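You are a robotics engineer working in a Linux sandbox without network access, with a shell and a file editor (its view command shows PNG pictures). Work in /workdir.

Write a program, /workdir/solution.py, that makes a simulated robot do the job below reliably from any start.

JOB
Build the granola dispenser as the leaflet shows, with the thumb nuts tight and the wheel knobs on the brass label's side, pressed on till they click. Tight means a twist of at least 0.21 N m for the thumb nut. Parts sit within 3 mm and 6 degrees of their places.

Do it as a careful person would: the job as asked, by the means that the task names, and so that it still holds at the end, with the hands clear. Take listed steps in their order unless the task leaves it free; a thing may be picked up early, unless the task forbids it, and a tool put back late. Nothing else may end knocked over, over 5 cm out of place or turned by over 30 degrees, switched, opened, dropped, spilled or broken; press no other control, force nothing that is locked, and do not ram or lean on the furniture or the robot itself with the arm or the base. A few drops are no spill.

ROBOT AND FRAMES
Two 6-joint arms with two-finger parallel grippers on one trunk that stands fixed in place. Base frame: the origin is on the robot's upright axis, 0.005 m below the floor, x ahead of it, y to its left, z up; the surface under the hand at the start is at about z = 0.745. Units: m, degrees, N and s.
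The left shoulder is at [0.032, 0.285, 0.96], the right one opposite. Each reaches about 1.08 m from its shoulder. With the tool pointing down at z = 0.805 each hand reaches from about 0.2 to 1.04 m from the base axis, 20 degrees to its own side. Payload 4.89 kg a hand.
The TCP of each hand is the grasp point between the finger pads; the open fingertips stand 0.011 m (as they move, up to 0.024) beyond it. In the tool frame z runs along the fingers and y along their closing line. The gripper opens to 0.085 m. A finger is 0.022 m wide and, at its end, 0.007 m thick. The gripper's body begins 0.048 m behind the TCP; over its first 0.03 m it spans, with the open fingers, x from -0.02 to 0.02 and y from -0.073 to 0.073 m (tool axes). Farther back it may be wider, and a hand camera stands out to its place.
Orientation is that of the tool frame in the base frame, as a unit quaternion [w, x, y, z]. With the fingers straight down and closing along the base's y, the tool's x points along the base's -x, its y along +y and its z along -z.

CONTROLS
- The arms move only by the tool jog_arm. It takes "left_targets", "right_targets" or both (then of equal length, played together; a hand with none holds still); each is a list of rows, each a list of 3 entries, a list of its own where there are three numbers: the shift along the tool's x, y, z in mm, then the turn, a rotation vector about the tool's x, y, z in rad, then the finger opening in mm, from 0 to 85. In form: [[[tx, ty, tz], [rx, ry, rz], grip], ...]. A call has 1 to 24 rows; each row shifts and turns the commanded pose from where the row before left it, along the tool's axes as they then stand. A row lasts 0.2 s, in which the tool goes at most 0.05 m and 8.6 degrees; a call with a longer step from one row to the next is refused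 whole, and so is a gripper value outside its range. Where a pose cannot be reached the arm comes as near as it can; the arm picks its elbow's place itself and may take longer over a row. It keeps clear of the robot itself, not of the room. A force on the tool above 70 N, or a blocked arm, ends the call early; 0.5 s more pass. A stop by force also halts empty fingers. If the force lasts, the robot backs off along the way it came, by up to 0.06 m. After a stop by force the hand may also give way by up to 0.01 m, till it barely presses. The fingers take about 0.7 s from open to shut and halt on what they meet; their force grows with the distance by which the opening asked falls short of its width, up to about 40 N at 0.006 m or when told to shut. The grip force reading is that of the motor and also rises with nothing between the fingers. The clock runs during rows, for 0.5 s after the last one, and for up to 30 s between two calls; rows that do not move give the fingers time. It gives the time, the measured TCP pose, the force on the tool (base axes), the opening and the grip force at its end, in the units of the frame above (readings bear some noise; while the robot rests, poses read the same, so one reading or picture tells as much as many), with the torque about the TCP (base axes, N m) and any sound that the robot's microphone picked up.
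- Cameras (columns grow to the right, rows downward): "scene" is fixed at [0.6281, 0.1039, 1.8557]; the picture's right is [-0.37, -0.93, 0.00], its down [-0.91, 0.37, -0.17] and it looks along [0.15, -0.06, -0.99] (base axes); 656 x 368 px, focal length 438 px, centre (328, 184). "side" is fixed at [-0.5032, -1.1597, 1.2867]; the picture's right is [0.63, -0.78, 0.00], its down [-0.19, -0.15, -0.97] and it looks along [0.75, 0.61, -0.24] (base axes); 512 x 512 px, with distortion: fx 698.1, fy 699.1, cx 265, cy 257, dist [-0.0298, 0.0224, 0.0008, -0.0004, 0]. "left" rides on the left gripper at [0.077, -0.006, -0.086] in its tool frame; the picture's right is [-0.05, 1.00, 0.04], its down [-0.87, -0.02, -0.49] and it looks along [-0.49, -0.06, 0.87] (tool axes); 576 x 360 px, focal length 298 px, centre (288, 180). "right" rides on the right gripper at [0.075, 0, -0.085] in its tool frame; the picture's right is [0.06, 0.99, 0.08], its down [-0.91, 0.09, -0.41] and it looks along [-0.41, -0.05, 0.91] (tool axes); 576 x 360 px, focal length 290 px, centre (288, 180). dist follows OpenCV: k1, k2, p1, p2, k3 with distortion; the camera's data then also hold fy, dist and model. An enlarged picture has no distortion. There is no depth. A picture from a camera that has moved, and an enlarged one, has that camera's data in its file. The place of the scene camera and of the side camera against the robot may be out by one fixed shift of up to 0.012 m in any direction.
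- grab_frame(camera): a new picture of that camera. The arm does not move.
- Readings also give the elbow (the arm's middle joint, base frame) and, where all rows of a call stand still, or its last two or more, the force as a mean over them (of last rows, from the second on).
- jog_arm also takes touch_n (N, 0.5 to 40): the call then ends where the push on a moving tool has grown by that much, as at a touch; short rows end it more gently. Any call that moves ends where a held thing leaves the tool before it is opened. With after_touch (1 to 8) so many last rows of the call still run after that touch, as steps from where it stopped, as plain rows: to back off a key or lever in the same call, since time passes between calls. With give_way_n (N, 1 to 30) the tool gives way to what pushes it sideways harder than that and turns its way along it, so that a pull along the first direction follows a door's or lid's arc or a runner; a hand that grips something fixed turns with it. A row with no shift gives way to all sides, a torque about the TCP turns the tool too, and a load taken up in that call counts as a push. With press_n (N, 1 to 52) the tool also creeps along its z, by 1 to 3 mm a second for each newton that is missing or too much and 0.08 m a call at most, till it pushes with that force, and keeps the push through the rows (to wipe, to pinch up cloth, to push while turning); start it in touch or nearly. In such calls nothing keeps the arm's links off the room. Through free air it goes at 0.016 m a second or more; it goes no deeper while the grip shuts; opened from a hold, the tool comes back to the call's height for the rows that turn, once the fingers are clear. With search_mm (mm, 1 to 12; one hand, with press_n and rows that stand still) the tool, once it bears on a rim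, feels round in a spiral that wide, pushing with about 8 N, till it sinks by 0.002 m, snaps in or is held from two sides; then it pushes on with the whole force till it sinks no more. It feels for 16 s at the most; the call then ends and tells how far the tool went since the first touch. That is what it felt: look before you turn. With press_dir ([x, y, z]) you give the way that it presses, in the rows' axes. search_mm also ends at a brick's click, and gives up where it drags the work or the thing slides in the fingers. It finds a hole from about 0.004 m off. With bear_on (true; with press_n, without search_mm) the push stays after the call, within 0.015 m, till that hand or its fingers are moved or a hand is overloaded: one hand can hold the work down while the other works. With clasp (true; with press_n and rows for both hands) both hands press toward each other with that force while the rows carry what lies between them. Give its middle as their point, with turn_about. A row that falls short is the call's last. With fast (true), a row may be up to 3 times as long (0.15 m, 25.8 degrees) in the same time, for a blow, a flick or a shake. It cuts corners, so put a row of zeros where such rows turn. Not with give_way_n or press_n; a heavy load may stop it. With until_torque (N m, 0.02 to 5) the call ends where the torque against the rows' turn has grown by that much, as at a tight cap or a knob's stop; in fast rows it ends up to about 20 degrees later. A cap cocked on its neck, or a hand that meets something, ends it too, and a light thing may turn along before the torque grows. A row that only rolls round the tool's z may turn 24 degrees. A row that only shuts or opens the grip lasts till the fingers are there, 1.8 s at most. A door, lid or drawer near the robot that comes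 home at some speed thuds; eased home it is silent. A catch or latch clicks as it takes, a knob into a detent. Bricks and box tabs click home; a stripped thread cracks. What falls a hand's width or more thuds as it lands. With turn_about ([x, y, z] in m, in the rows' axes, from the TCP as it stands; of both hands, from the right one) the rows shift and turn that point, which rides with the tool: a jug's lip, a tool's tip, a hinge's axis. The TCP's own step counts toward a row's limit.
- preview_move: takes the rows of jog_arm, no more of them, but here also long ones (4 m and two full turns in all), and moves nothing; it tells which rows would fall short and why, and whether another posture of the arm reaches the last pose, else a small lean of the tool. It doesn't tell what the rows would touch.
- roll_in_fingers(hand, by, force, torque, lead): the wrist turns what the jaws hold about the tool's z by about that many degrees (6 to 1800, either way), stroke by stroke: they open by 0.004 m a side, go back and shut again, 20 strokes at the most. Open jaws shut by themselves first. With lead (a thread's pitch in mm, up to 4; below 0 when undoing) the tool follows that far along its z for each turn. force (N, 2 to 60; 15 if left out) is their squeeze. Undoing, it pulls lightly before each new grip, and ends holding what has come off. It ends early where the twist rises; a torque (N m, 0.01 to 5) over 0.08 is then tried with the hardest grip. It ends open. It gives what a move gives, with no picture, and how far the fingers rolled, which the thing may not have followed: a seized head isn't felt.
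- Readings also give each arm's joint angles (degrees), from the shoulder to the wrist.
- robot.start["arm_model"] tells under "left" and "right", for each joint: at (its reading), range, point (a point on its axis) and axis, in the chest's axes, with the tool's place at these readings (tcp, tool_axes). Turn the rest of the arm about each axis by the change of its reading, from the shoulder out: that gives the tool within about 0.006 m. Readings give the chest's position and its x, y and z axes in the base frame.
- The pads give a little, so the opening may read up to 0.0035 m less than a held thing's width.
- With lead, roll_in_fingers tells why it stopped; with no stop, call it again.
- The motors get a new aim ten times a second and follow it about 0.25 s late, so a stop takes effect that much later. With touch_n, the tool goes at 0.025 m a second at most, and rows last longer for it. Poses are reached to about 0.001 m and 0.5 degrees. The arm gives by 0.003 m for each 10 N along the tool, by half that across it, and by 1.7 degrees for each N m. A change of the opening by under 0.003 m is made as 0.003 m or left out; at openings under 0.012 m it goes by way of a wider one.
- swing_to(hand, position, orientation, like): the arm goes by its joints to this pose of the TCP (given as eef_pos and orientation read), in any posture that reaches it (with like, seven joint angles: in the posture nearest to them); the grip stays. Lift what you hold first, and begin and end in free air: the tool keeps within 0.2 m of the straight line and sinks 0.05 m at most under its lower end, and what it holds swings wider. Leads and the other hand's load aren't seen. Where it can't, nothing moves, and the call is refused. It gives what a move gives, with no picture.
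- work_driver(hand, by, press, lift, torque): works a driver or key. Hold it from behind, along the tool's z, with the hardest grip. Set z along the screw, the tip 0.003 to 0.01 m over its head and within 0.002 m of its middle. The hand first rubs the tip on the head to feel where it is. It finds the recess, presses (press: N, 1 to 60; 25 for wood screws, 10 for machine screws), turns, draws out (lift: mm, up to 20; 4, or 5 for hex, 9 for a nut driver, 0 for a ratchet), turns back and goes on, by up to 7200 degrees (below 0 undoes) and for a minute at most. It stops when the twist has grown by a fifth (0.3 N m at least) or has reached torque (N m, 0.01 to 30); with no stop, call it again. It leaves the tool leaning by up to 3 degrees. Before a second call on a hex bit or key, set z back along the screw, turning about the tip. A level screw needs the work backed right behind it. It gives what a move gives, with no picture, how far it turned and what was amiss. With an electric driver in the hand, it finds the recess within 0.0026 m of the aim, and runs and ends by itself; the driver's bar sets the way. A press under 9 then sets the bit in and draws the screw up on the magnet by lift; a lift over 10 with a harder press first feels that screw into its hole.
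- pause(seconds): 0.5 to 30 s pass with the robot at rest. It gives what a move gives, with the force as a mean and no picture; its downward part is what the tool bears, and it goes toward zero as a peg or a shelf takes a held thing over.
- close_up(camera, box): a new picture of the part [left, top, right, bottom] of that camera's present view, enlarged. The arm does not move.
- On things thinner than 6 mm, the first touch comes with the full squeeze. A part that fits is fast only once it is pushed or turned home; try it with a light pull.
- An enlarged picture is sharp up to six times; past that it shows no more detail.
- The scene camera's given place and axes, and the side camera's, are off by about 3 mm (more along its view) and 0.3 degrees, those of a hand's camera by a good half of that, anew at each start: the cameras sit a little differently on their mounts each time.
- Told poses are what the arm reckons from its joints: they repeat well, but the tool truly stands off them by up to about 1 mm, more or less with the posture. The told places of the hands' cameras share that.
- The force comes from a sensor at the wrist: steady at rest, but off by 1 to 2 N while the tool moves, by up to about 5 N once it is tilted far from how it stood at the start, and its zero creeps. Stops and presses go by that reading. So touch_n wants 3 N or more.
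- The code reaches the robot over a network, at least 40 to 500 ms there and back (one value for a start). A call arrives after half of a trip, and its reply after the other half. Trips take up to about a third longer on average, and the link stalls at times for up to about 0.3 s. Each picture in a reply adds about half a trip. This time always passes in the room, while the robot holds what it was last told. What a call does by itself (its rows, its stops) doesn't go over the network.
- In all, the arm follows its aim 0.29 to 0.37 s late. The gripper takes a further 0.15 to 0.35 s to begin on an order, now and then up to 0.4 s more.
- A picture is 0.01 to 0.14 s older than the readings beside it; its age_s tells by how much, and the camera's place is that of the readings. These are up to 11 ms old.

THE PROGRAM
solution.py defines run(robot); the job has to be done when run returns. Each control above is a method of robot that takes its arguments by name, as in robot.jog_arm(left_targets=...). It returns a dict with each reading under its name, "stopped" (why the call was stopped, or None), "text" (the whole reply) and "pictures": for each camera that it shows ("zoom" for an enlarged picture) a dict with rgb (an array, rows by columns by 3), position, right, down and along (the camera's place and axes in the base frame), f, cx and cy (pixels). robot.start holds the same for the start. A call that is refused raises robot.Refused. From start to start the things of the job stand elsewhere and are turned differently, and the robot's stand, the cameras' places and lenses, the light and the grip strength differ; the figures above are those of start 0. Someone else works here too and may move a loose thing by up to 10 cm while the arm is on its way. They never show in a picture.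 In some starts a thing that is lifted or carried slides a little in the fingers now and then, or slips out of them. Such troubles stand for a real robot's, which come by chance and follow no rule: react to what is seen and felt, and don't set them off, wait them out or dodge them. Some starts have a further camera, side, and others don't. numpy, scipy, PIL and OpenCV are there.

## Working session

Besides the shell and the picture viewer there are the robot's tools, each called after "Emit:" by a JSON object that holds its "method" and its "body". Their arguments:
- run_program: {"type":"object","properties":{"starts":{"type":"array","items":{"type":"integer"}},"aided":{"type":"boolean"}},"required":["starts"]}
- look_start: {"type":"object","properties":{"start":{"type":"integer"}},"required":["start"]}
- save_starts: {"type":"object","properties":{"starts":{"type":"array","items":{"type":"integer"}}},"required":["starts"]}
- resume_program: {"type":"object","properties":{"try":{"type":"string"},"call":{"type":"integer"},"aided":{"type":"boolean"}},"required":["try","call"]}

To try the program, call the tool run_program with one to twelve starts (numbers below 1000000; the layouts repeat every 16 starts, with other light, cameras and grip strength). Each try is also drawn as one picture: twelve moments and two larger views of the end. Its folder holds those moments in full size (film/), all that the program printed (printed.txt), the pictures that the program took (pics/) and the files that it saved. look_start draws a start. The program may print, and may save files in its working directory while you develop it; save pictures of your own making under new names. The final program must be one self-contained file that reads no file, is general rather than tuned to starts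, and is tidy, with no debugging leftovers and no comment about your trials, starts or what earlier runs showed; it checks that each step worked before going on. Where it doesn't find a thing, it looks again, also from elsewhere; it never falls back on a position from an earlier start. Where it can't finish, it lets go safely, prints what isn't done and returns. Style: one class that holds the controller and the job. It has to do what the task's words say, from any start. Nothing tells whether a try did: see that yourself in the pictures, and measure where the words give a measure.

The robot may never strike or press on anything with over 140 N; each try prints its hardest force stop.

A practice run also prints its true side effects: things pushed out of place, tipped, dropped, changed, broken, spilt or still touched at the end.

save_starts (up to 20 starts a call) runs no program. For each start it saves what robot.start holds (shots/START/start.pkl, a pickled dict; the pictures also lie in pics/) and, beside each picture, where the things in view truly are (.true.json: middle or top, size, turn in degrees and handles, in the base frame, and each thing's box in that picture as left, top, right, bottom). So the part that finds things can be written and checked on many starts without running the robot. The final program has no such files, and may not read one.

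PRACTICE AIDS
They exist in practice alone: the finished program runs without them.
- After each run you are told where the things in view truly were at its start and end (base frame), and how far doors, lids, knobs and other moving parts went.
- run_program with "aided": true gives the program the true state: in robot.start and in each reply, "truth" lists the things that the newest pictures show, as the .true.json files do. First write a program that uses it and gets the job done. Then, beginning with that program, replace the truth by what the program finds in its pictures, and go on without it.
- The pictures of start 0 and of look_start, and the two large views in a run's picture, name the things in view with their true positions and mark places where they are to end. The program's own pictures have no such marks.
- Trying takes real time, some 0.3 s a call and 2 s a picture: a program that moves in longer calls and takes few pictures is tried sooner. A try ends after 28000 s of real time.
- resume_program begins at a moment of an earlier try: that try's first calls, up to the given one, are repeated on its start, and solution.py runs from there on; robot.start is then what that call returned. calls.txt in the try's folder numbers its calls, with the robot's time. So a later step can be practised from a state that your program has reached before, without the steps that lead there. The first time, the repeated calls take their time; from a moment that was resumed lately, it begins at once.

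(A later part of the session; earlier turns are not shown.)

```bash
cd /workdir && ls && ls src dev && wc -l src/*.py && cat src/30_plan.py
```

```text
__pycache__
dev
pics
runs
shots
solution.py
src
src_v2
start0
v
dev:
br.py
bt.py
c1.py
ctx.sh
dims.py
dims2.py
drop.py
dz.py
ed.py
ev.py
ev3.py
ex.py
ex2.py
exs.py
final.sh
final_038.py
fing.py
full.py
g.py
g1.py
g2.py
g3.py
g4.py
g5.py
g6.py
geo.py
gr.py
harness.py
he.py
hs.py
hts.py
ih.py
ih2.py
ih3.py
ih4.py
ins.py
j1.py
k2.py
kall.sh
kin.py
lay.pkl
lg.sh
lib0.py
me.py
mk.sh
mont.py
off.py
ortho.py
ov.py
p1.py
p2.py
p3.py
p4.py
pics.py
probe0.py
r.py
reach.py
ri.py
ri2.py
rmap.py
sab.py
sall.sh
shares.py
sizes.py
sm.py
sp.py
sp2.py
src_033
src_034pre
src_037
src_038
src_052
src_062
stable.py
su.py
su2.py
sum.sh
syn.py
t.py
tr.py
tri.py
wf.py
wf2.py

src:
00_head.py
03_arm.py
05_shapes.py
10_motion.py
15_look.py
20_fit.py
25_survey.py
30_plan.py
40_job.py
   187 src/00_head.py
    89 src/03_arm.py
   117 src/05_shapes.py
   218 src/10_motion.py
   257 src/15_look.py
    94 src/20_fit.py
   255 src/25_survey.py
   184 src/30_plan.py
   464 src/40_job.py
  1865 total

    # ------------------------------------------------------------------------------- planning

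    def holds(self, kind):
        """The ways to hold a part, each with the tool's pose in the part's frame."""
        for way, flip, tilt in itertools.product(GRIPS[kind], (0, 180), TILTS):
            if flip and not any((*way.middle[:2], way.pitch % 180)):
                continue
            width, pose = way.width * self.scale * MM, turn("y", tilt) @ DOWN
            pad = carry(pose @ shift(z=fingertip(width)), PAD)
            pose[2, 3] = -way.depth * self.scale * MM - pad[:, 2].min()
            pose[0, 3] = -pad[np.abs(pad[:, 2] + pose[2, 3]) < 2 * MM, 0].mean()
            contact = self.at(*way.middle) @ turn("z", way.spin) @ turn("y", way.pitch) @ turn("z", flip)
            yield SimpleNamespace(pose=contact @ turn("z", way.roll) @ pose, middle=contact[:3, 3], axis=contact[:3, 1],
                                  tilt=tilt, cost=way.cost, width=width, opening=min(width + SLACK, WIDE_OPEN))

    @staticmethod
    def twists(kind, seated):
        """The turns that leave a part as good as it was."""
        if kind == "wheel":
            return [turn("y", angle) for angle in (range(-60, 61, 10) if seated else [0])]
        return [turn("z", angle) for angle in range(0, 360, 15 if kind in ROUND else 180)]

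    def effort(self, hand, pose, opening, things, via=()):
        """What it costs to come in to a pose along the tool's axis, and to pass others; infinite if it can't."""
        way = []
        for stop in (pose, pose @ shift(z=-0.035), pose @ shift(z=-APPROACH), *via):
            way.append(arm_joints(hand, stop))
            if way[-1] is None or abs(way[-1][5]) > 160:
                return np.inf
        least = 0.1
        for joints in way:
            least = min(least, self.room(hand, joints, opening, things, alone=True))
            if least < 1.0 * MM:
                return np.inf
        elbow = min(joints[2] for joints in way)
        return (max(0, 6 - least / MM) * 0.6 + max(0, 30 - elbow) * 0.12 + abs(way[0][5]) / 300
                + (angle_between(pose[:3, 2], -UP) / 45) ** 2)

    def grasp(self, hand, hold, thing, pose, others, seated=False):
        """The best way for a hand to have a thing at a pose with a given hold, among other things."""
        best = SimpleNamespace(hand=hand, hold=hold, pose=pose, twist=None, cost=np.inf)
        if seated and (hold.cost >= MAKESHIFT or thing.kind == "nut" and hold.tilt):
            return best
        for twist in self.twists(thing.kind, seated):
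            things = others + [SimpleNamespace(kind=thing.kind, pose=pose @ twist)]
            via = [pose @ self.at(z=SEATS[thing.kind][2]) @ shift(z=STANDOFF) @ twist @ hold.pose] if seated else []
            cost = hold.cost / 2 + self.effort(hand, pose @ twist @ hold.pose, hold.opening, things, via)
            if cost < best.cost:
                best.twist, best.cost = twist, cost
        best.cost += 0.4 * self.parked(hand)
        return best

    def grasps(self, thing, pose, others, seated=False):
        """One grasp for each hand and hold, always in the same order."""
        for hold, hand in itertools.product(self.holds(thing.kind), HANDS):
            yield self.grasp(hand, hold, thing, pose, others, seated)

    def reachable(self, thing, others, cost=6.0):
        return any(grasp.cost < cost for grasp in self.grasps(thing, thing.pose, others))

    @staticmethod
    def cheapest(grasps, count=3):
        return sorted((grasp for grasp in grasps if grasp.cost < np.inf), key=lambda grasp: grasp.cost)[:count]

    def inland(self, points):
        """How far points lie inside the stretch of the table that the parts were laid out on."""
        return -(points[..., :2] @ self.bounds[:, :2].T + self.bounds[:, 2]).max(-1)

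    def spots(self, thing, rest, period, reserved=()):
        """Free poses to set a thing down at, turned within a period, at the roomiest and nearest places."""
        others = self.standing(thing) + list(reserved)
        points = np.mgrid[0.5:1:0.02, -0.7:0.7:0.02, self.table:self.table:1j].reshape(3, -1).T
        points = points[self.inland(points) > 0.035]
        room = np.min([distance_to(BODIES[one.kind], carry(inv(self.sized(one.pose)), points + height * UP))
                       for one in others for height in (0.005, 0.07)], axis=0)
        merit = np.minimum(room, 0.11) - 0.1 * np.linalg.norm(points[:, :2] - [0.62, 0], axis=1)
        chosen = []
        for point in points[np.argsort(-merit)]:
            if len(chosen) < 8 and all(np.linalg.norm(point - other) > 0.08 for other in chosen):
                chosen.append(point)
        poses = [shift(*point) @ turn("z", angle) @ rest for point in chosen for angle in range(0, period, 20)]
        return [pose for pose in poses if self.leeway(thing, pose, others) > 0.012]

    def leeway(self, thing, pose, others=None):
        """How far a thing would be, at a pose, from some other things or from all of them."""
        corners = carry(self.sized(pose), self.corners[thing.kind])
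        others = self.standing(thing) if others is None else others
        return self.room_around(np.c_[corners, np.zeros(len(corners))], others)

    def detours(self, thing, ends=None, reserved=()):
        """Plans that move a thing to where it can be taken for one of the given grasps, or else from straight above."""
        others, rest = self.standing(thing), next(self.rests(thing.kind))
        takes = self.cheapest(self.grasps(thing, thing.pose, others))
        if ends is None:
            ends = [SimpleNamespace(hand=hand, hold=next(self.holds(thing.kind)), cost=0) for hand in HANDS]
        for spot in self.spots(thing, rest, self.period(thing.kind, rest), reserved) if takes and ends else ():
            onward = min(self.grasp(end.hand, end.hold, thing, spot, others).cost + 2 * end.cost for end in ends)
            for take in takes if onward < np.inf else ():
                leave = self.grasp(take.hand, take.hold, thing, spot, others)
                yield SimpleNamespace(thing=thing, take=take, leave=leave, cost=take.cost + leave.cost + onward + 2)

    @staticmethod
    def toppled(thing):
        return angle_between(thing.pose[:3, 2], UP) > 32

    def rightings(self, thing):
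        """Plans that turn a toppled thing over: upright, or else first onto its side."""
        others = self.standing(thing)
        takes = self.cheapest(self.grasps(thing, thing.pose, others), 24)

        def onward(spot):
            slant = shift(*self.middle(thing.kind, spot)) @ turn("z", heading(spot[:3, 2])) @ turn("y", 45) @ DOWN
            return min(10, *(self.effort(hand, slant @ shift(z=-0.02) @ turn("z", flip), 0.05, others)
                             for hand in HANDS for flip in (0, 180)))

        leans = [0] + [sign * lean for lean in LEANS.get(thing.kind, ()) for sign in (-1, 1)]
        for take, lean in itertools.product(takes, leans):
            rest = shift(z=0.004) @ self.lying(thing.kind, nudge([0, 0, 0, *np.radians(lean) * take.hold.axis]))
            if angle_between((rest @ take.hold.pose)[:3, 2], -UP) >= 61:
                continue
            for spot in self.spots(thing, rest, 360)[:36]:
                cost = take.cost + self.effort(take.hand, spot @ take.hold.pose, take.hold.opening, others)
                if cost < np.inf:
                    yield SimpleNamespace(thing=thing, take=take, leave=SimpleNamespace(pose=spot, twist=np.eye(4)),
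                                          cost=cost + (abs(lean) / 7 + onward(spot) if lean else 0))

    def clearings(self, things, seat=None):
        """Plans that move away another thing, which bars the way to one of the things or to their seat."""
        for other in self.movable(*things):
            if any(self.reachable(thing, self.standing(thing, other), np.inf) for thing in things) and (
                    seat is None or self.cheapest(self.grasps(things[0], seat, self.standing(other), seated=True))):
                yield from (plan for plan in self.detours(other) if gap(plan.leave.pose, other.pose)[0] > 0.1)

    def plan(self, things, seat):
        """Chooses a thing and the grasps to take and to leave it.

        That is one of the given things, to its seat or to a better pose on the table, or a thing that bars the way.
        """
        toppled = list(filter(self.toppled, things))
        if toppled:
            things, plans = toppled, [plan for thing in toppled for plan in self.rightings(thing)]
        else:
            ends = list(self.grasps(things[0], seat, self.standing(), seated=True))
            plans = [SimpleNamespace(thing=thing, take=take, leave=leave, cost=take.cost + 2 * leave.cost)
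                     for thing in things
                     for take, leave in zip(self.grasps(thing, thing.pose, self.standing(thing)), ends)]
            if min(plan.cost for plan in plans) > 7:
                plans += [plan for thing in things for plan in self.detours(thing, self.cheapest(ends))]
        if not self.cheapest(plans):
            plans = self.clearings(things, seat)
        for plan in self.cheapest(plans):
            note('plan cost', round(plan.cost, 2), plan.take.hand, 'tilt', plan.take.hold.tilt, 'w', round(plan.take.hold.width, 3), plan.thing.kind, 'direct', plan.leave.pose is seat)
            return plan
        for thing in things:
            thing.lost = True
        raise RuntimeError(f"no arm can bring a {things[0].kind} to its place")

    def strain(self, pose):
        """How far out of easy reach the work on the nuts, knobs and hoppers lies when the base stands at a pose.

        A label that faces away from the robot counts too, as the knobs can't be pushed on from straight behind.
        """
        places = np.array([(side * x, y, 0) for x, y in ((POST, 0), (BAY, -185), (BAY, 0)) for side in (-1, 1)]) * MM
        reaches = cdist(carry(self.sized(pose), places)[:, :2], [SHOULDER[hand][:2] for hand in HANDS]).min(1)
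        reaches[-2:] += 0.03  # the arms reach less far at the hoppers' height
        return max(0.0, reaches.max() - EASY_REACH) + max(0.0, 35 - abs(heading(-pose[:3, 1]))) / 500

    def plan_draw(self, others):
        """The grasp on the bridge and the shortest slide past other things that best bring the dispenser in reach."""
        base, bridge = self.part("base"), self.part("bridge")
        takes = self.cheapest(self.grasps(bridge, bridge.pose, self.standing(bridge)), 8)
        centre = shift(*base.pose[:3, 3])
        moves = [(np.linalg.norm(way) + abs(angle) / 500, shift(*way) @ about(centre, turn("z", angle)))
                 for way in self.grid(np.eye(3)[:2], 0.3, 0.015) for angle in range(-90, 91, 10)]
        for _, move in sorted(moves, key=lambda one: one[0] + 6 * self.strain(one[1] @ base.pose)):
            way = self.line(base.pose, move @ base.pose, 0.02)[::-1]
            if all(self.inland(carry(self.sized(pose), self.corners["base"])).min() > -0.02
                   and self.leeway(base, pose, others) > 0.01 for pose in way):
                for take in takes:
                    goal, *via = (pose @ inv(base.pose) @ bridge.pose @ take.twist @ take.hold.pose for pose in way)
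                    if self.effort(take.hand, goal, take.hold.opening, others, via) < np.inf:
                        return SimpleNamespace(take=take, move=move, way=way, strain=self.strain(way[0]))
        return SimpleNamespace(take=None, way=[], strain=self.strain(base.pose))
```

```bash
cd /workdir && cat src/40_job.py
```

```text
    # ------------------------------------------------------------------------------- handling

    def part(self, kind, side=0):
        """The part of that kind that sits on one side (-1 or 1) of the dispenser, or None."""
        return next((thing for thing in self.things if thing.kind == kind and thing.side in (0, side)), None)

    def loose(self, kind=None):
        return [thing for thing in self.things if kind in (None, thing.kind) and thing.side is None]

    def movable(self, *but):
        """The parts that lie about on the table."""
        return [thing for thing in self.standing(*but) if thing.side is None and thing.kind in GRIPS]

    def follow(self, move):
        """Notes that the dispenser has moved, with all that is on it."""
        for thing in self.things:
            if thing.side is not None:
                thing.pose = move @ thing.pose

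    def height(self, kind, mounted):
        return self.table + self.scale * MM * (SEATS[kind][1] if mounted and kind in SEATS else RESTING[kind])

    def seat(self, kind, side):
        """The pose that a part is to end in, from the present pose of the part that bears it, or else of the base."""
        bearer = self.part(SEATS[kind][0], side) or self.part("base")
        pose = bearer.pose @ shift(z=self.height(kind, True) - self.height(bearer.kind, True))
        if pose[:3, 1] @ self.part("base").pose[:3, 1] < 0:
            pose = pose @ turn("z", 180)
        pose = pose @ self.at({"bridge": 0, "nut": POST}.get(kind, BAY) * (side - bearer.side))
        return pose @ AXLE @ self.at(z=31) if kind == "knob" else pose

    def screens(self, thing):
        """What may hide a thing from a camera: the things near it and those in the hands."""
        near = [(one.kind, one.pose) for one in self.standing(thing) if gap(one.pose, thing.pose)[0] < 0.3]
        near += [(one.kind, self.tool(hand) @ one.in_hand) for hand, one in self.held.items()
                 if one is not None and one is not thing]
        return [((BODIES if kind == "hopper" else DRAWINGS)[kind], self.sized(pose)) for kind, pose in near]

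    def look_at(self, hand, thing, reach, swing, flips=(0,)):
        """Corrects a thing's pose by the hand's camera. Tells whether it is there."""
        view = self.snap(hand, self.around(thing.kind, thing.pose, reach + 0.004))
        below = self.height(thing.kind, thing.side is not None) - thing.pose[2, 3]
        expected = shift(z=below * (abs(below) < 3 * MM and thing.pose[2, 2] > 0.999)) @ thing.pose
        screens = self.screens(thing)
        fits = [self.locate(view, thing.kind, expected @ turn("z", flip), reach, swing, screens) for flip in flips]
        pose, share = self.clearest(view, thing.kind, fits, screens)
        note('look', thing.kind, 'moved', pp(inv(thing.pose) @ pose))
        if share > SEEN:
            thing.pose = pose
        return share > SEEN

    def confirm(self, hand, thing, reach, swing):
        """Corrects a thing's pose, or gives it up as lost. A part that bears others tells where the dispenser is."""
        before = thing.pose
        if not self.look_at(hand, thing, reach, swing, FLIPS.get(thing.kind, [0]) if thing.side is None else [0]):
            thing.lost = True
            self.part("base").lost = thing.side is not None
            raise RuntimeError(f"the {thing.kind} isn't where it was")
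        if gap(thing.pose, before)[1] > 90:
            raise RuntimeError(f"the {thing.kind} lies the other way round")
        if thing.side is not None and thing.kind in [seat[0] for seat in SEATS.values()]:
            seen = thing.pose
            self.follow(self.level(seen, 0) @ inv(self.level(before, 0)))
            thing.pose = seen

    def look_in_hand(self, hand):
        """Measures how the held part sits in the fingers: it may have slid outward or down."""
        thing = self.held[hand]
        view = self.snap(hand, self.around(thing.kind, self.tool(hand) @ thing.in_hand, 0.012))
        pose = view.tool @ thing.in_hand
        frame = view.tool @ shift(*carry(thing.in_hand, thing.hold.middle))
        slides = self.grid(frame[:3, [0, 2]].T, 0.013, MM)
        outward, upright = slides @ frame[:3, 2] > -1.5 * MM, np.linalg.norm(slides[:, :2], axis=1) < 2.5 * MM
        starts = [pose] + [self.search([view], thing.kind, [pose], slides[ways]) for ways in (outward, upright)]
        fits = [self.refine([view], thing.kind, start, (3, 0.4, 3, 0.7, 0.7, 0.7), (), frame, (1.2, 0.8, 0.5))
                for start in starts]
        pose, share = self.clearest(view, thing.kind, fits, favour=0.25)
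        note('in hand change', pp(inv(frame) @ pose @ inv(thing.in_hand) @ inv(view.tool) @ frame))
        if share < SEEN:
            raise RuntimeError(f"the {thing.kind} doesn't sit well in the fingers")
        thing.in_hand = inv(view.tool) @ pose

    def back_off(self, hand):
        self.slide(hand, self.aim[hand] @ shift(z=-APPROACH), 0.012, still=1)

    def pick(self, thing, grasp):
        """Shuts the fingers on a thing."""
        hand, hold = grasp.hand, grasp.hold
        thing.pose = thing.pose @ grasp.twist
        self.park(self.other(hand))
        self.opening[hand] = hold.opening
        self.travel(hand, thing.pose @ hold.pose @ shift(z=-APPROACH))
        self.confirm(hand, thing, 0.012, 8)
        goal = thing.pose @ hold.pose
        self.slide(hand, goal @ shift(z=-0.045))
        self.slide(hand, goal, 0.005, still=1, touch_n=5)
        if gap(self.tool(hand), goal)[0] < 3 * MM and self.look_at(hand, thing, 0.004, 3):
            if gap(self.tool(hand), thing.pose @ hold.pose)[0] > 1.5 * MM:
                self.slide(hand, thing.pose @ hold.pose, 0.003, touch_n=5)
            self.set_fingers(hand, 0)
            note('width', self.width(hand), hold.width)
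            widest = hold.width + (2.5 if hold.cost < MAKESHIFT else 7) * MM
            if max(hold.width - 3.5 * MM, 0.7 * MM) < self.width(hand) < widest:
                thing.in_hand, thing.hold, self.held[hand] = inv(hold.pose), hold, thing
                return
            self.set_fingers(hand, hold.opening)
        thing.lost = True
        self.slide(hand, goal @ shift(z=-APPROACH), 0.012)
        raise RuntimeError(f"the fingers missed the {thing.kind}")

    def vantage(self, hand, near, thing):
        """A pose close to a given one from which the hand's camera sees much of a thing, past what the hand holds."""
        lens, load = self.lenses[hand], self.held[hand]
        mounted = [(BODIES[one.kind], self.sized(one.pose)) for one in self.standing(thing) if one.side is not None]
        best, best_merit = near, -1.0
        for way, bearing, up in [(0, 0, 0)] + list(itertools.product((0.04, 0.08, 0.12), range(0, 360, 45), (0, 0.04))):
            pose = shift(*turn("z", heading(near[:3, 1]) + bearing)[:2, 0] * way, up) @ near
            screens = mounted + [(finger_screen(self.width(hand)), pose)]
            if load is not None:
                screens.append((BODIES[load.kind], pose @ self.sized(load.in_hand)))
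            view = SimpleNamespace(pose=pose @ self.mount[hand], f=lens["f"], centre=np.array([lens["cx"], lens["cy"]]),
                                   size=np.array(lens["rgb"].shape[1::-1]), screens=screens)
            merit = len(self.outline(view, thing.kind, self.sized(thing.pose))[0]) * (1 - 2.5 * (way + up))
            if merit > best_merit and self.free(hand, pose, 0.012):
                best, best_merit = pose, merit
        return best

    def bring(self, grasp, side):
        """Brings the held part to the mouth of its seat. Gives the seat."""
        hand, thing = grasp.hand, self.held[grasp.hand]
        bearer, depth = self.part(SEATS[thing.kind][0], side), SEATS[thing.kind][2] * self.scale * MM

        def before_seat(way):
            return self.seat(thing.kind, side) @ shift(z=depth + way) @ grasp.twist @ inv(thing.in_hand)

        self.travel(hand, self.vantage(hand, before_seat(STANDOFF), bearer))
        self.confirm(hand, bearer, 0.008, 3)
        self.look_in_hand(hand)
        self.travel(hand, before_seat(STANDOFF))
        self.settle(hand, before_seat(0.004), carry(self.sized(thing.in_hand), self.corners[thing.kind]), 0.7 * MM)
        return self.seat(thing.kind, side)

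    def short(self, hand, seat):
        """How far the held part still is from being home."""
        return (inv(seat) @ self.tool(hand) @ self.held[hand].in_hand)[2, 3]

    def advance(self, hand, seat, way, **options):
        return self.slide(hand, shift(*-way * seat[:3, 2]) @ self.aim[hand], 0.0025 if way > 0 else 0.006, **options)

    def hook(self, hand, seat):
        """Starts a close fit by one corner: dips that corner, draws it snug, and levels the part about it.

        It takes a corner toward which the arm can lean without stretching, and an outer one for choice.
        """
        kind, ways = self.held[hand].kind, []
        length, width, outward = MOUTHS[kind]
        stages = ((1.6, 3, 4.5), (1.6, -2.8, 4.5), (-1.6, -2.8, 4.5), (-1.6, -3.5, 0), (0, -4, 0))
        for x, y in itertools.product((1, -1), repeat=2):
            corner = seat @ self.at(x * length / 2, y * width / 2, SEATS[kind][2])
            rest, out = inv(corner @ shift(z=0.004)) @ self.aim[hand], outward * MM * np.array([x, y])
            stops = [corner @ nudge([*aside * out, height * MM, -y * dip / width, x * dip / length, 0]) @ rest
                     for aside, height, dip in stages]
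            joints, outer = arm_joints(hand, stops[0]), x * (inv(self.part("base").pose) @ seat)[0, 3] > 0
            ways.append((stops, 0 if joints is None else min(joints[2], 32) + 3 * outer))
        (stops, _), before = best_of(ways), self.aim[hand]
        self.slide(hand, stops[0], still=1)
        way = [pose for a, b in zip(stops, stops[1:]) for pose in self.line(a, b, 0.002, 2) + [b]]
        if self.jog(hand, way, touch_n=8)["stopped"]:
            self.settle(hand, before)

    def insert(self, hand, seat):
        """Eases the held part into its seat, feeling round for the opening if it sticks. Tells whether it is home."""
        home = min(0.4 * SEATS[self.held[hand].kind][2], 2.5) * MM
        way = (-self.tool(hand)[:3, :3].T @ seat[:3, 2]).tolist()
        note('at mouth', pp(inv(seat) @ self.tool(hand) @ self.held[hand].in_hand))
        if self.held[hand].kind in MOUTHS:
            self.hook(hand, seat)
            note('after hook', pp(inv(seat) @ self.tool(hand) @ self.held[hand].in_hand))
        self.advance(hand, seat, self.short(hand, seat) + 0.005, touch_n=6)
        note('after descent', pp(inv(seat) @ self.tool(hand) @ self.held[hand].in_hand))
        if self.short(hand, seat) > home:
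            self.jog(hand, [], still=5 + int(self.short(hand, seat) / 0.003), press_n=7, press_dir=way)
            note('after press', pp(inv(seat) @ self.tool(hand) @ self.held[hand].in_hand))
        if self.short(hand, seat) > home:
            self.jog(hand, [], still=3, press_n=8, press_dir=way, search_mm=3)
            note('after search', pp(inv(seat) @ self.tool(hand) @ self.held[hand].in_hand))
        return -4 * MM < self.short(hand, seat) < home

    def work_down(self, hand, seat):
        """Lowers the held bridge over its studs. Tells whether it is home.

        Where it sticks, the hand yields to what pushes it sideways and moves it to and fro under a light push.
        """
        way, unloaded = -self.tool(hand)[:3, :3].T @ seat[:3, 2], self.wrench(hand)
        note('at mouth', pp(inv(seat) @ self.tool(hand) @ self.held[hand].in_hand))
        self.advance(hand, seat, self.short(hand, seat) + 0.005, touch_n=4)
        note('after descent', pp(inv(seat) @ self.tool(hand) @ self.held[hand].in_hand))
        for reach, bearing in itertools.product((2, 3, 4), (90, 0, 45, 135)):
            if self.short(hand, seat) < 2 * MM:
                break
            push = self.wrench(hand) - unloaded
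            eased = shift(*0.3 * MM * push[:2]) @ self.aim[hand] @ nudge([0, 0, 0, *-0.03 * push[5] * way])
            swing = np.outer(np.sin(np.linspace(0, 2 * np.pi, 21)), (seat @ turn("z", bearing))[:3, 0] * reach * MM)
            self.jog(hand, [shift(*aside) @ eased for aside in swing], still=2, press_n=5, press_dir=way.tolist())
            note('after wiggle', pp(inv(seat) @ self.tool(hand) @ self.held[hand].in_hand))
        return abs(self.short(hand, seat)) < 3 * MM

    def thread(self, hand, seat, entered, push=0):
        """Feels for the pin that the held part goes over, with light touches. Tells whether it has gone over it.

        A push (N) after each touch takes the part past the pin's chamfer.
        """
        before = self.aim[hand]
        for aside, bearing in [(0, 0)] + [(1.3, bearing) for bearing in (90, 270, 30, 210, 150, 330)]:
            self.settle(hand, shift(*(seat @ turn("z", bearing))[:3, 0] * aside * MM) @ before)
            touched = self.advance(hand, seat, self.short(hand, seat) + 0.006, touch_n=4)["stopped"]
            if touched and push:
                self.jog(hand, [], still=6, press_n=push)
            note('thread', aside, bearing, pp(inv(seat) @ self.tool(hand) @ self.held[hand].in_hand))
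            if self.short(hand, seat) < entered:
                self.advance(hand, seat, -0.001)
                return bool(touched)
            self.advance(hand, seat, -0.005)
        return False

    def slip_on(self, hand, seat):
        """Pushes the held knob over its axle as far as it goes lightly. Tells whether it is on."""
        return self.thread(hand, seat, 3.5 * MM)

    def screw_on(self, hand, seat):
        """Turns the held nut down its stud till it is tight. Tells whether it is; one that jams is taken off."""
        if not self.thread(hand, seat, 10.5 * MM, push=5):
            return False
        rolled = 0
        while rolled < RUN_DOWN[1]:
            reply = self.roll(hand, 1800, lead=PITCH, torque=TORQUE)
            rolled += abs(reply["fingers rolled"])
            note('rolled', self.short(hand, seat), int(rolled))
            if "torque asked" in reply["text"] and rolled > RUN_DOWN[0]:
                return True
            if reply["stopped"]:
                break
        for _ in range(4):
            if self.roll(hand, -1800, lead=-PITCH, torque=2 * TORQUE)["stopped"]:
                break
        self.set_fingers(hand, 0)
        return False

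    def roll(self, hand, degrees, **options):
        reply = self.call("roll_in_fingers", hand=hand, by=degrees, **options)
        self.aim[hand], self.opening[hand] = self.tool(hand), self.width(hand)
        return reply

    def release(self, hand, pose):
        """Leaves the held part at the pose that it rests in."""
        thing, self.held[hand] = self.held[hand], None
        thing.pose = pose
        self.set_fingers(hand, thing.hold.opening)
        self.back_off(hand)

    def set_down(self, hand, pose):
        """Sets the held part on the table."""
        goal = pose @ inv(self.held[hand].in_hand)
        self.travel(hand, self.raised(hand, goal, STANDOFF))
        way = self.line(self.aim[hand], goal, 0.0025) + self.line(goal, shift(z=-0.015) @ goal, 0.0025)
        self.jog(hand, way, touch_n=4)
        self.release(hand, pose)

    def put_in(self, grasp, side):
        """Puts the held part into its seat, and sees that it stays there."""
        hand, thing = grasp.hand, self.held[grasp.hand]
        join = {"bridge": self.work_down, "nut": self.screw_on, "knob": self.slip_on}.get(thing.kind, self.insert)
        for _ in range(2):
            seat = self.bring(grasp, side)
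            if join(hand, seat):
                break
            self.advance(hand, seat, self.short(hand, seat) - SEATS[thing.kind][2] * MM - STANDOFF)
        else:
            raise RuntimeError(f"the {thing.kind} doesn't go in")
        thing.side = side
        self.release(hand, seat @ grasp.twist)
        if thing.kind != "knob":  # a knob is proved by its click
            self.confirm(hand, thing, 0.006, 3)
        note('result', pp(inv(seat) @ thing.pose))

    # -------------------------------------------------------------------------------- the job
    # Each step tells whether it is finished; it is begun anew till it is.

    def move_over(self, plans):
        """Moves a thing on the table by the best of some plans. Tells whether there was one."""
        for plan in self.cheapest(plans, 1):
            note('move over', plan.thing.kind, round(plan.cost, 2), plan.take.hand, 'tilt', plan.take.hold.tilt)
            turned_over = self.toppled(plan.thing)
            self.pick(plan.thing, plan.take)
            self.set_down(plan.take.hand, plan.leave.pose @ plan.leave.twist)
            plan.thing.lost = turned_over and not self.examine(plan.thing)
            return True
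        return False

    def fetch_from_behind(self, kind):
        """Fetches forward the parts that those of a kind would bar the way to, once they are in their places."""
        coming = [SimpleNamespace(kind=kind, pose=self.seat(kind, side)) for side in (-1, 1)]
        fixed = self.standing(*self.movable())
        for thing in self.movable() * 2:  # the second round takes those that the first has cleared the way to
            others = self.standing(thing)
            barred = not self.reachable(thing, others + coming) and (
                self.reachable(thing, others) or not self.reachable(thing, fixed + coming))
            if barred and not self.move_over(self.detours(thing)):
                self.move_over(self.clearings([thing]))
        return True

    def add(self, kind, side):
        """Adds a part to the dispenser, or first makes a move on the table that helps toward that."""
        if self.part(kind, side) is None:
            seat = self.seat(kind, side)
            plan = self.plan(self.loose(kind), seat)
            if plan.leave.pose is seat:
                self.pick(plan.thing, plan.take)
                self.put_in(plan.leave, side)
            else:
                self.move_over([plan])
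        return self.part(kind, side) is not None

    def make_way(self):
        """Moves aside the parts that keep the dispenser from being drawn within reach."""
        if self.strain(self.part("base").pose) < BEARABLE or self.plan_draw(self.loose()).strain < BEARABLE:
            return True
        way = [SimpleNamespace(kind="base", pose=pose) for pose in self.plan_draw(self.loose("leaflet")).way]
        barring = (thing for thing in self.movable() if self.leeway(thing, thing.pose, way) < 0.012)
        return not any(self.move_over(self.detours(thing, reserved=way)) for thing in barring)

    def draw_near(self):
        """Slides the dispenser by its bridge plate to where both nuts and both knobs can be reached."""
        base, bridge = self.part("base"), self.part("bridge")
        plan = self.plan_draw(self.loose()) if self.strain(base.pose) > BEARABLE else None
        if plan is None or plan.strain > self.strain(base.pose) - MM:
            return True
        take, hand = plan.take, plan.take.hand
        goal = plan.move @ bridge.pose @ take.twist @ take.hold.pose
        note('draw', pp(inv(base.pose) @ plan.move @ base.pose), self.strain(base.pose), plan.strain, take.hold.tilt)
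        self.pick(bridge, take)
        before, self.held[hand] = self.tool(hand), None
        goal[2, 3] = before[2, 3]
        self.jog(hand, self.line(self.aim[hand], goal, 0.005, 2), still=1, touch_n=25)
        self.follow(self.level(self.tool(hand) @ inv(before) @ base.pose, base.pose[2, 3]) @ inv(base.pose))
        self.set_fingers(hand, take.hold.opening)
        self.back_off(hand)
        self.confirm(hand, base, 0.008, 3)
        return self.strain(base.pose) < plan.strain + BEARABLE

    @staticmethod
    def level(pose, height):
        """A pose set upright, at a height."""
        return shift(*pose[:2, 3], height) @ turn("z", heading(pose[:3, 1]) - 90)

    def squeeze(self, side):
        """Presses a knob on between the fingers of one hand: one on its face, the other on the axle's far end."""
        knob = self.part("knob", side)
        things = self.standing(knob, self.part("wheel", side))

        def astride(stance, aside=0.0, back=0.0):
            return self.seat("wheel", side) @ self.at(y=aside - 13.5) @ stance @ shift(z=-0.006 - back)

        def cost(hand, stance):
            return self.parked(hand) + self.effort(hand, astride(stance), WIDE_OPEN, things)

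        stances = [turn("y", tilt) @ DOWN @ turn("z", flip) for tilt in TILTS for flip in (0, 180)]
        hand, stance = min(itertools.product(HANDS, stances), key=lambda choice: cost(*choice))
        self.park(self.other(hand))
        self.opening[hand] = WIDE_OPEN
        self.travel(hand, astride(stance, -4, APPROACH))
        self.confirm(hand, self.part("chute", side), 0.008, 3)
        self.settle(hand, astride(stance, -4, 0.045))
        # The open fingers barely span both, so they pass the knob's rim first and then feel their way past the axle.
        blocked = self.slide(hand, astride(stance, -4, 0.012), 0.004, touch_n=4)["stopped"]
        for aside in () if blocked else (0, 1, -1, 2):
            self.slide(hand, astride(stance, aside, 0.012), 0.002)
            self.settle(hand, astride(stance, aside, 0.012))
            if not self.slide(hand, astride(stance, aside), 0.003, touch_n=4)["stopped"]:
                self.opening[hand] = 0.055
                self.jog(hand, [], still=5)
                note('squeeze', self.width(hand), 0.081 * self.scale, self.clicks, aside)
                if self.width(hand) < 0.075 * self.scale:
                    knob.side, knob.lost = None, True
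                self.jog(hand, [astride(stance, -1.1)], still=1)  # leaves the wheel in the middle of the chute
                self.set_fingers(hand, WIDE_OPEN)
                break
        self.slide(hand, self.aim[hand] @ shift(z=-0.012), 0.004)
        self.slide(hand, astride(stance, -2, 0.016), 0.002)
        self.back_off(hand)

    def fit_knob(self, kind, side):
        """Adds a knob and squeezes it till it clicks."""
        if self.part(kind, side) is None:
            self.clicks = 0
        if self.add(kind, side) and not self.clicks:
            self.squeeze(side)
        return self.clicks > 0 and self.part(kind, side) is not None

    def empty_hands(self):
        """Puts what a hand still holds back where it was taken, or else at a free place."""
        for hand, thing in self.held.items():
            if thing is not None:
                poses = [thing.pose] + self.spots(thing, next(self.rests(thing.kind)), 360)
                self.set_down(hand, next((pose for pose in poses if self.effort(
                    hand, pose @ inv(thing.in_hand), thing.hold.opening, self.standing()) < np.inf), thing.pose))
                thing.lost = True

    def attempt(self, step, *arguments):
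        """Does a step, and tells whether it is done.

        After a mishap it empties the hands, looks for what is lost and begins anew, unless the same keeps happening.
        """
        troubles = []
        for _ in range(14):
            try:
                self.empty_hands()
                self.find_lost()
                if step(*arguments):
                    return True
            except self.mishaps as trouble:
                troubles.append(str(trouble))
                if troubles.count(str(trouble)) > 3:
                    break
                print(f"Trying again: {trouble}.")
        return False

    def clear_off(self):
        """Lets go of everything and takes both arms away from the work."""
        for step in (self.empty_hands, lambda: self.park("left"), lambda: self.park("right")):
            try:
                step()
            except self.mishaps as trouble:
                print(f"Not clear of the work: {trouble}.")

    def steps(self):
        """The leaflet's steps in their order, each with its name, method and arguments."""
        far = 1 if self.part("base").pose[0, 0] > 0 else -1

        def pair(kind, method=self.add):
            return [(f"first {kind}", method, kind, far), (f"second {kind}", method, kind, -far)]

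        def ready(kind):
            return f"making ready for the {kind}", self.fetch_from_behind, kind

        return [*pair("dish"),
                ready("bridge"), ("bridge", self.add, "bridge", 0),
                ("making way for the base", self.make_way), ("drawing the base near", self.draw_near),
                *pair("nut"),
                ready("chute"), *pair("chute"),
                *pair("wheel"),
                *pair("knob", self.fit_knob),
                ready("hopper"), *pair("hopper"),
                *pair("lid")]

    def build(self):
        left = [("the whole job, as the parts or the label weren't found",)]
        if self.attempt(self.survey) and self.attempt(self.read_label):
            left = self.steps()
            while left and self.attempt(*left[0][1:]):
                del left[0]
        self.clear_off()
        print("Not done: " + ", ".join(step[0] for step in left) + "." if left else "The dispenser is built.")
```

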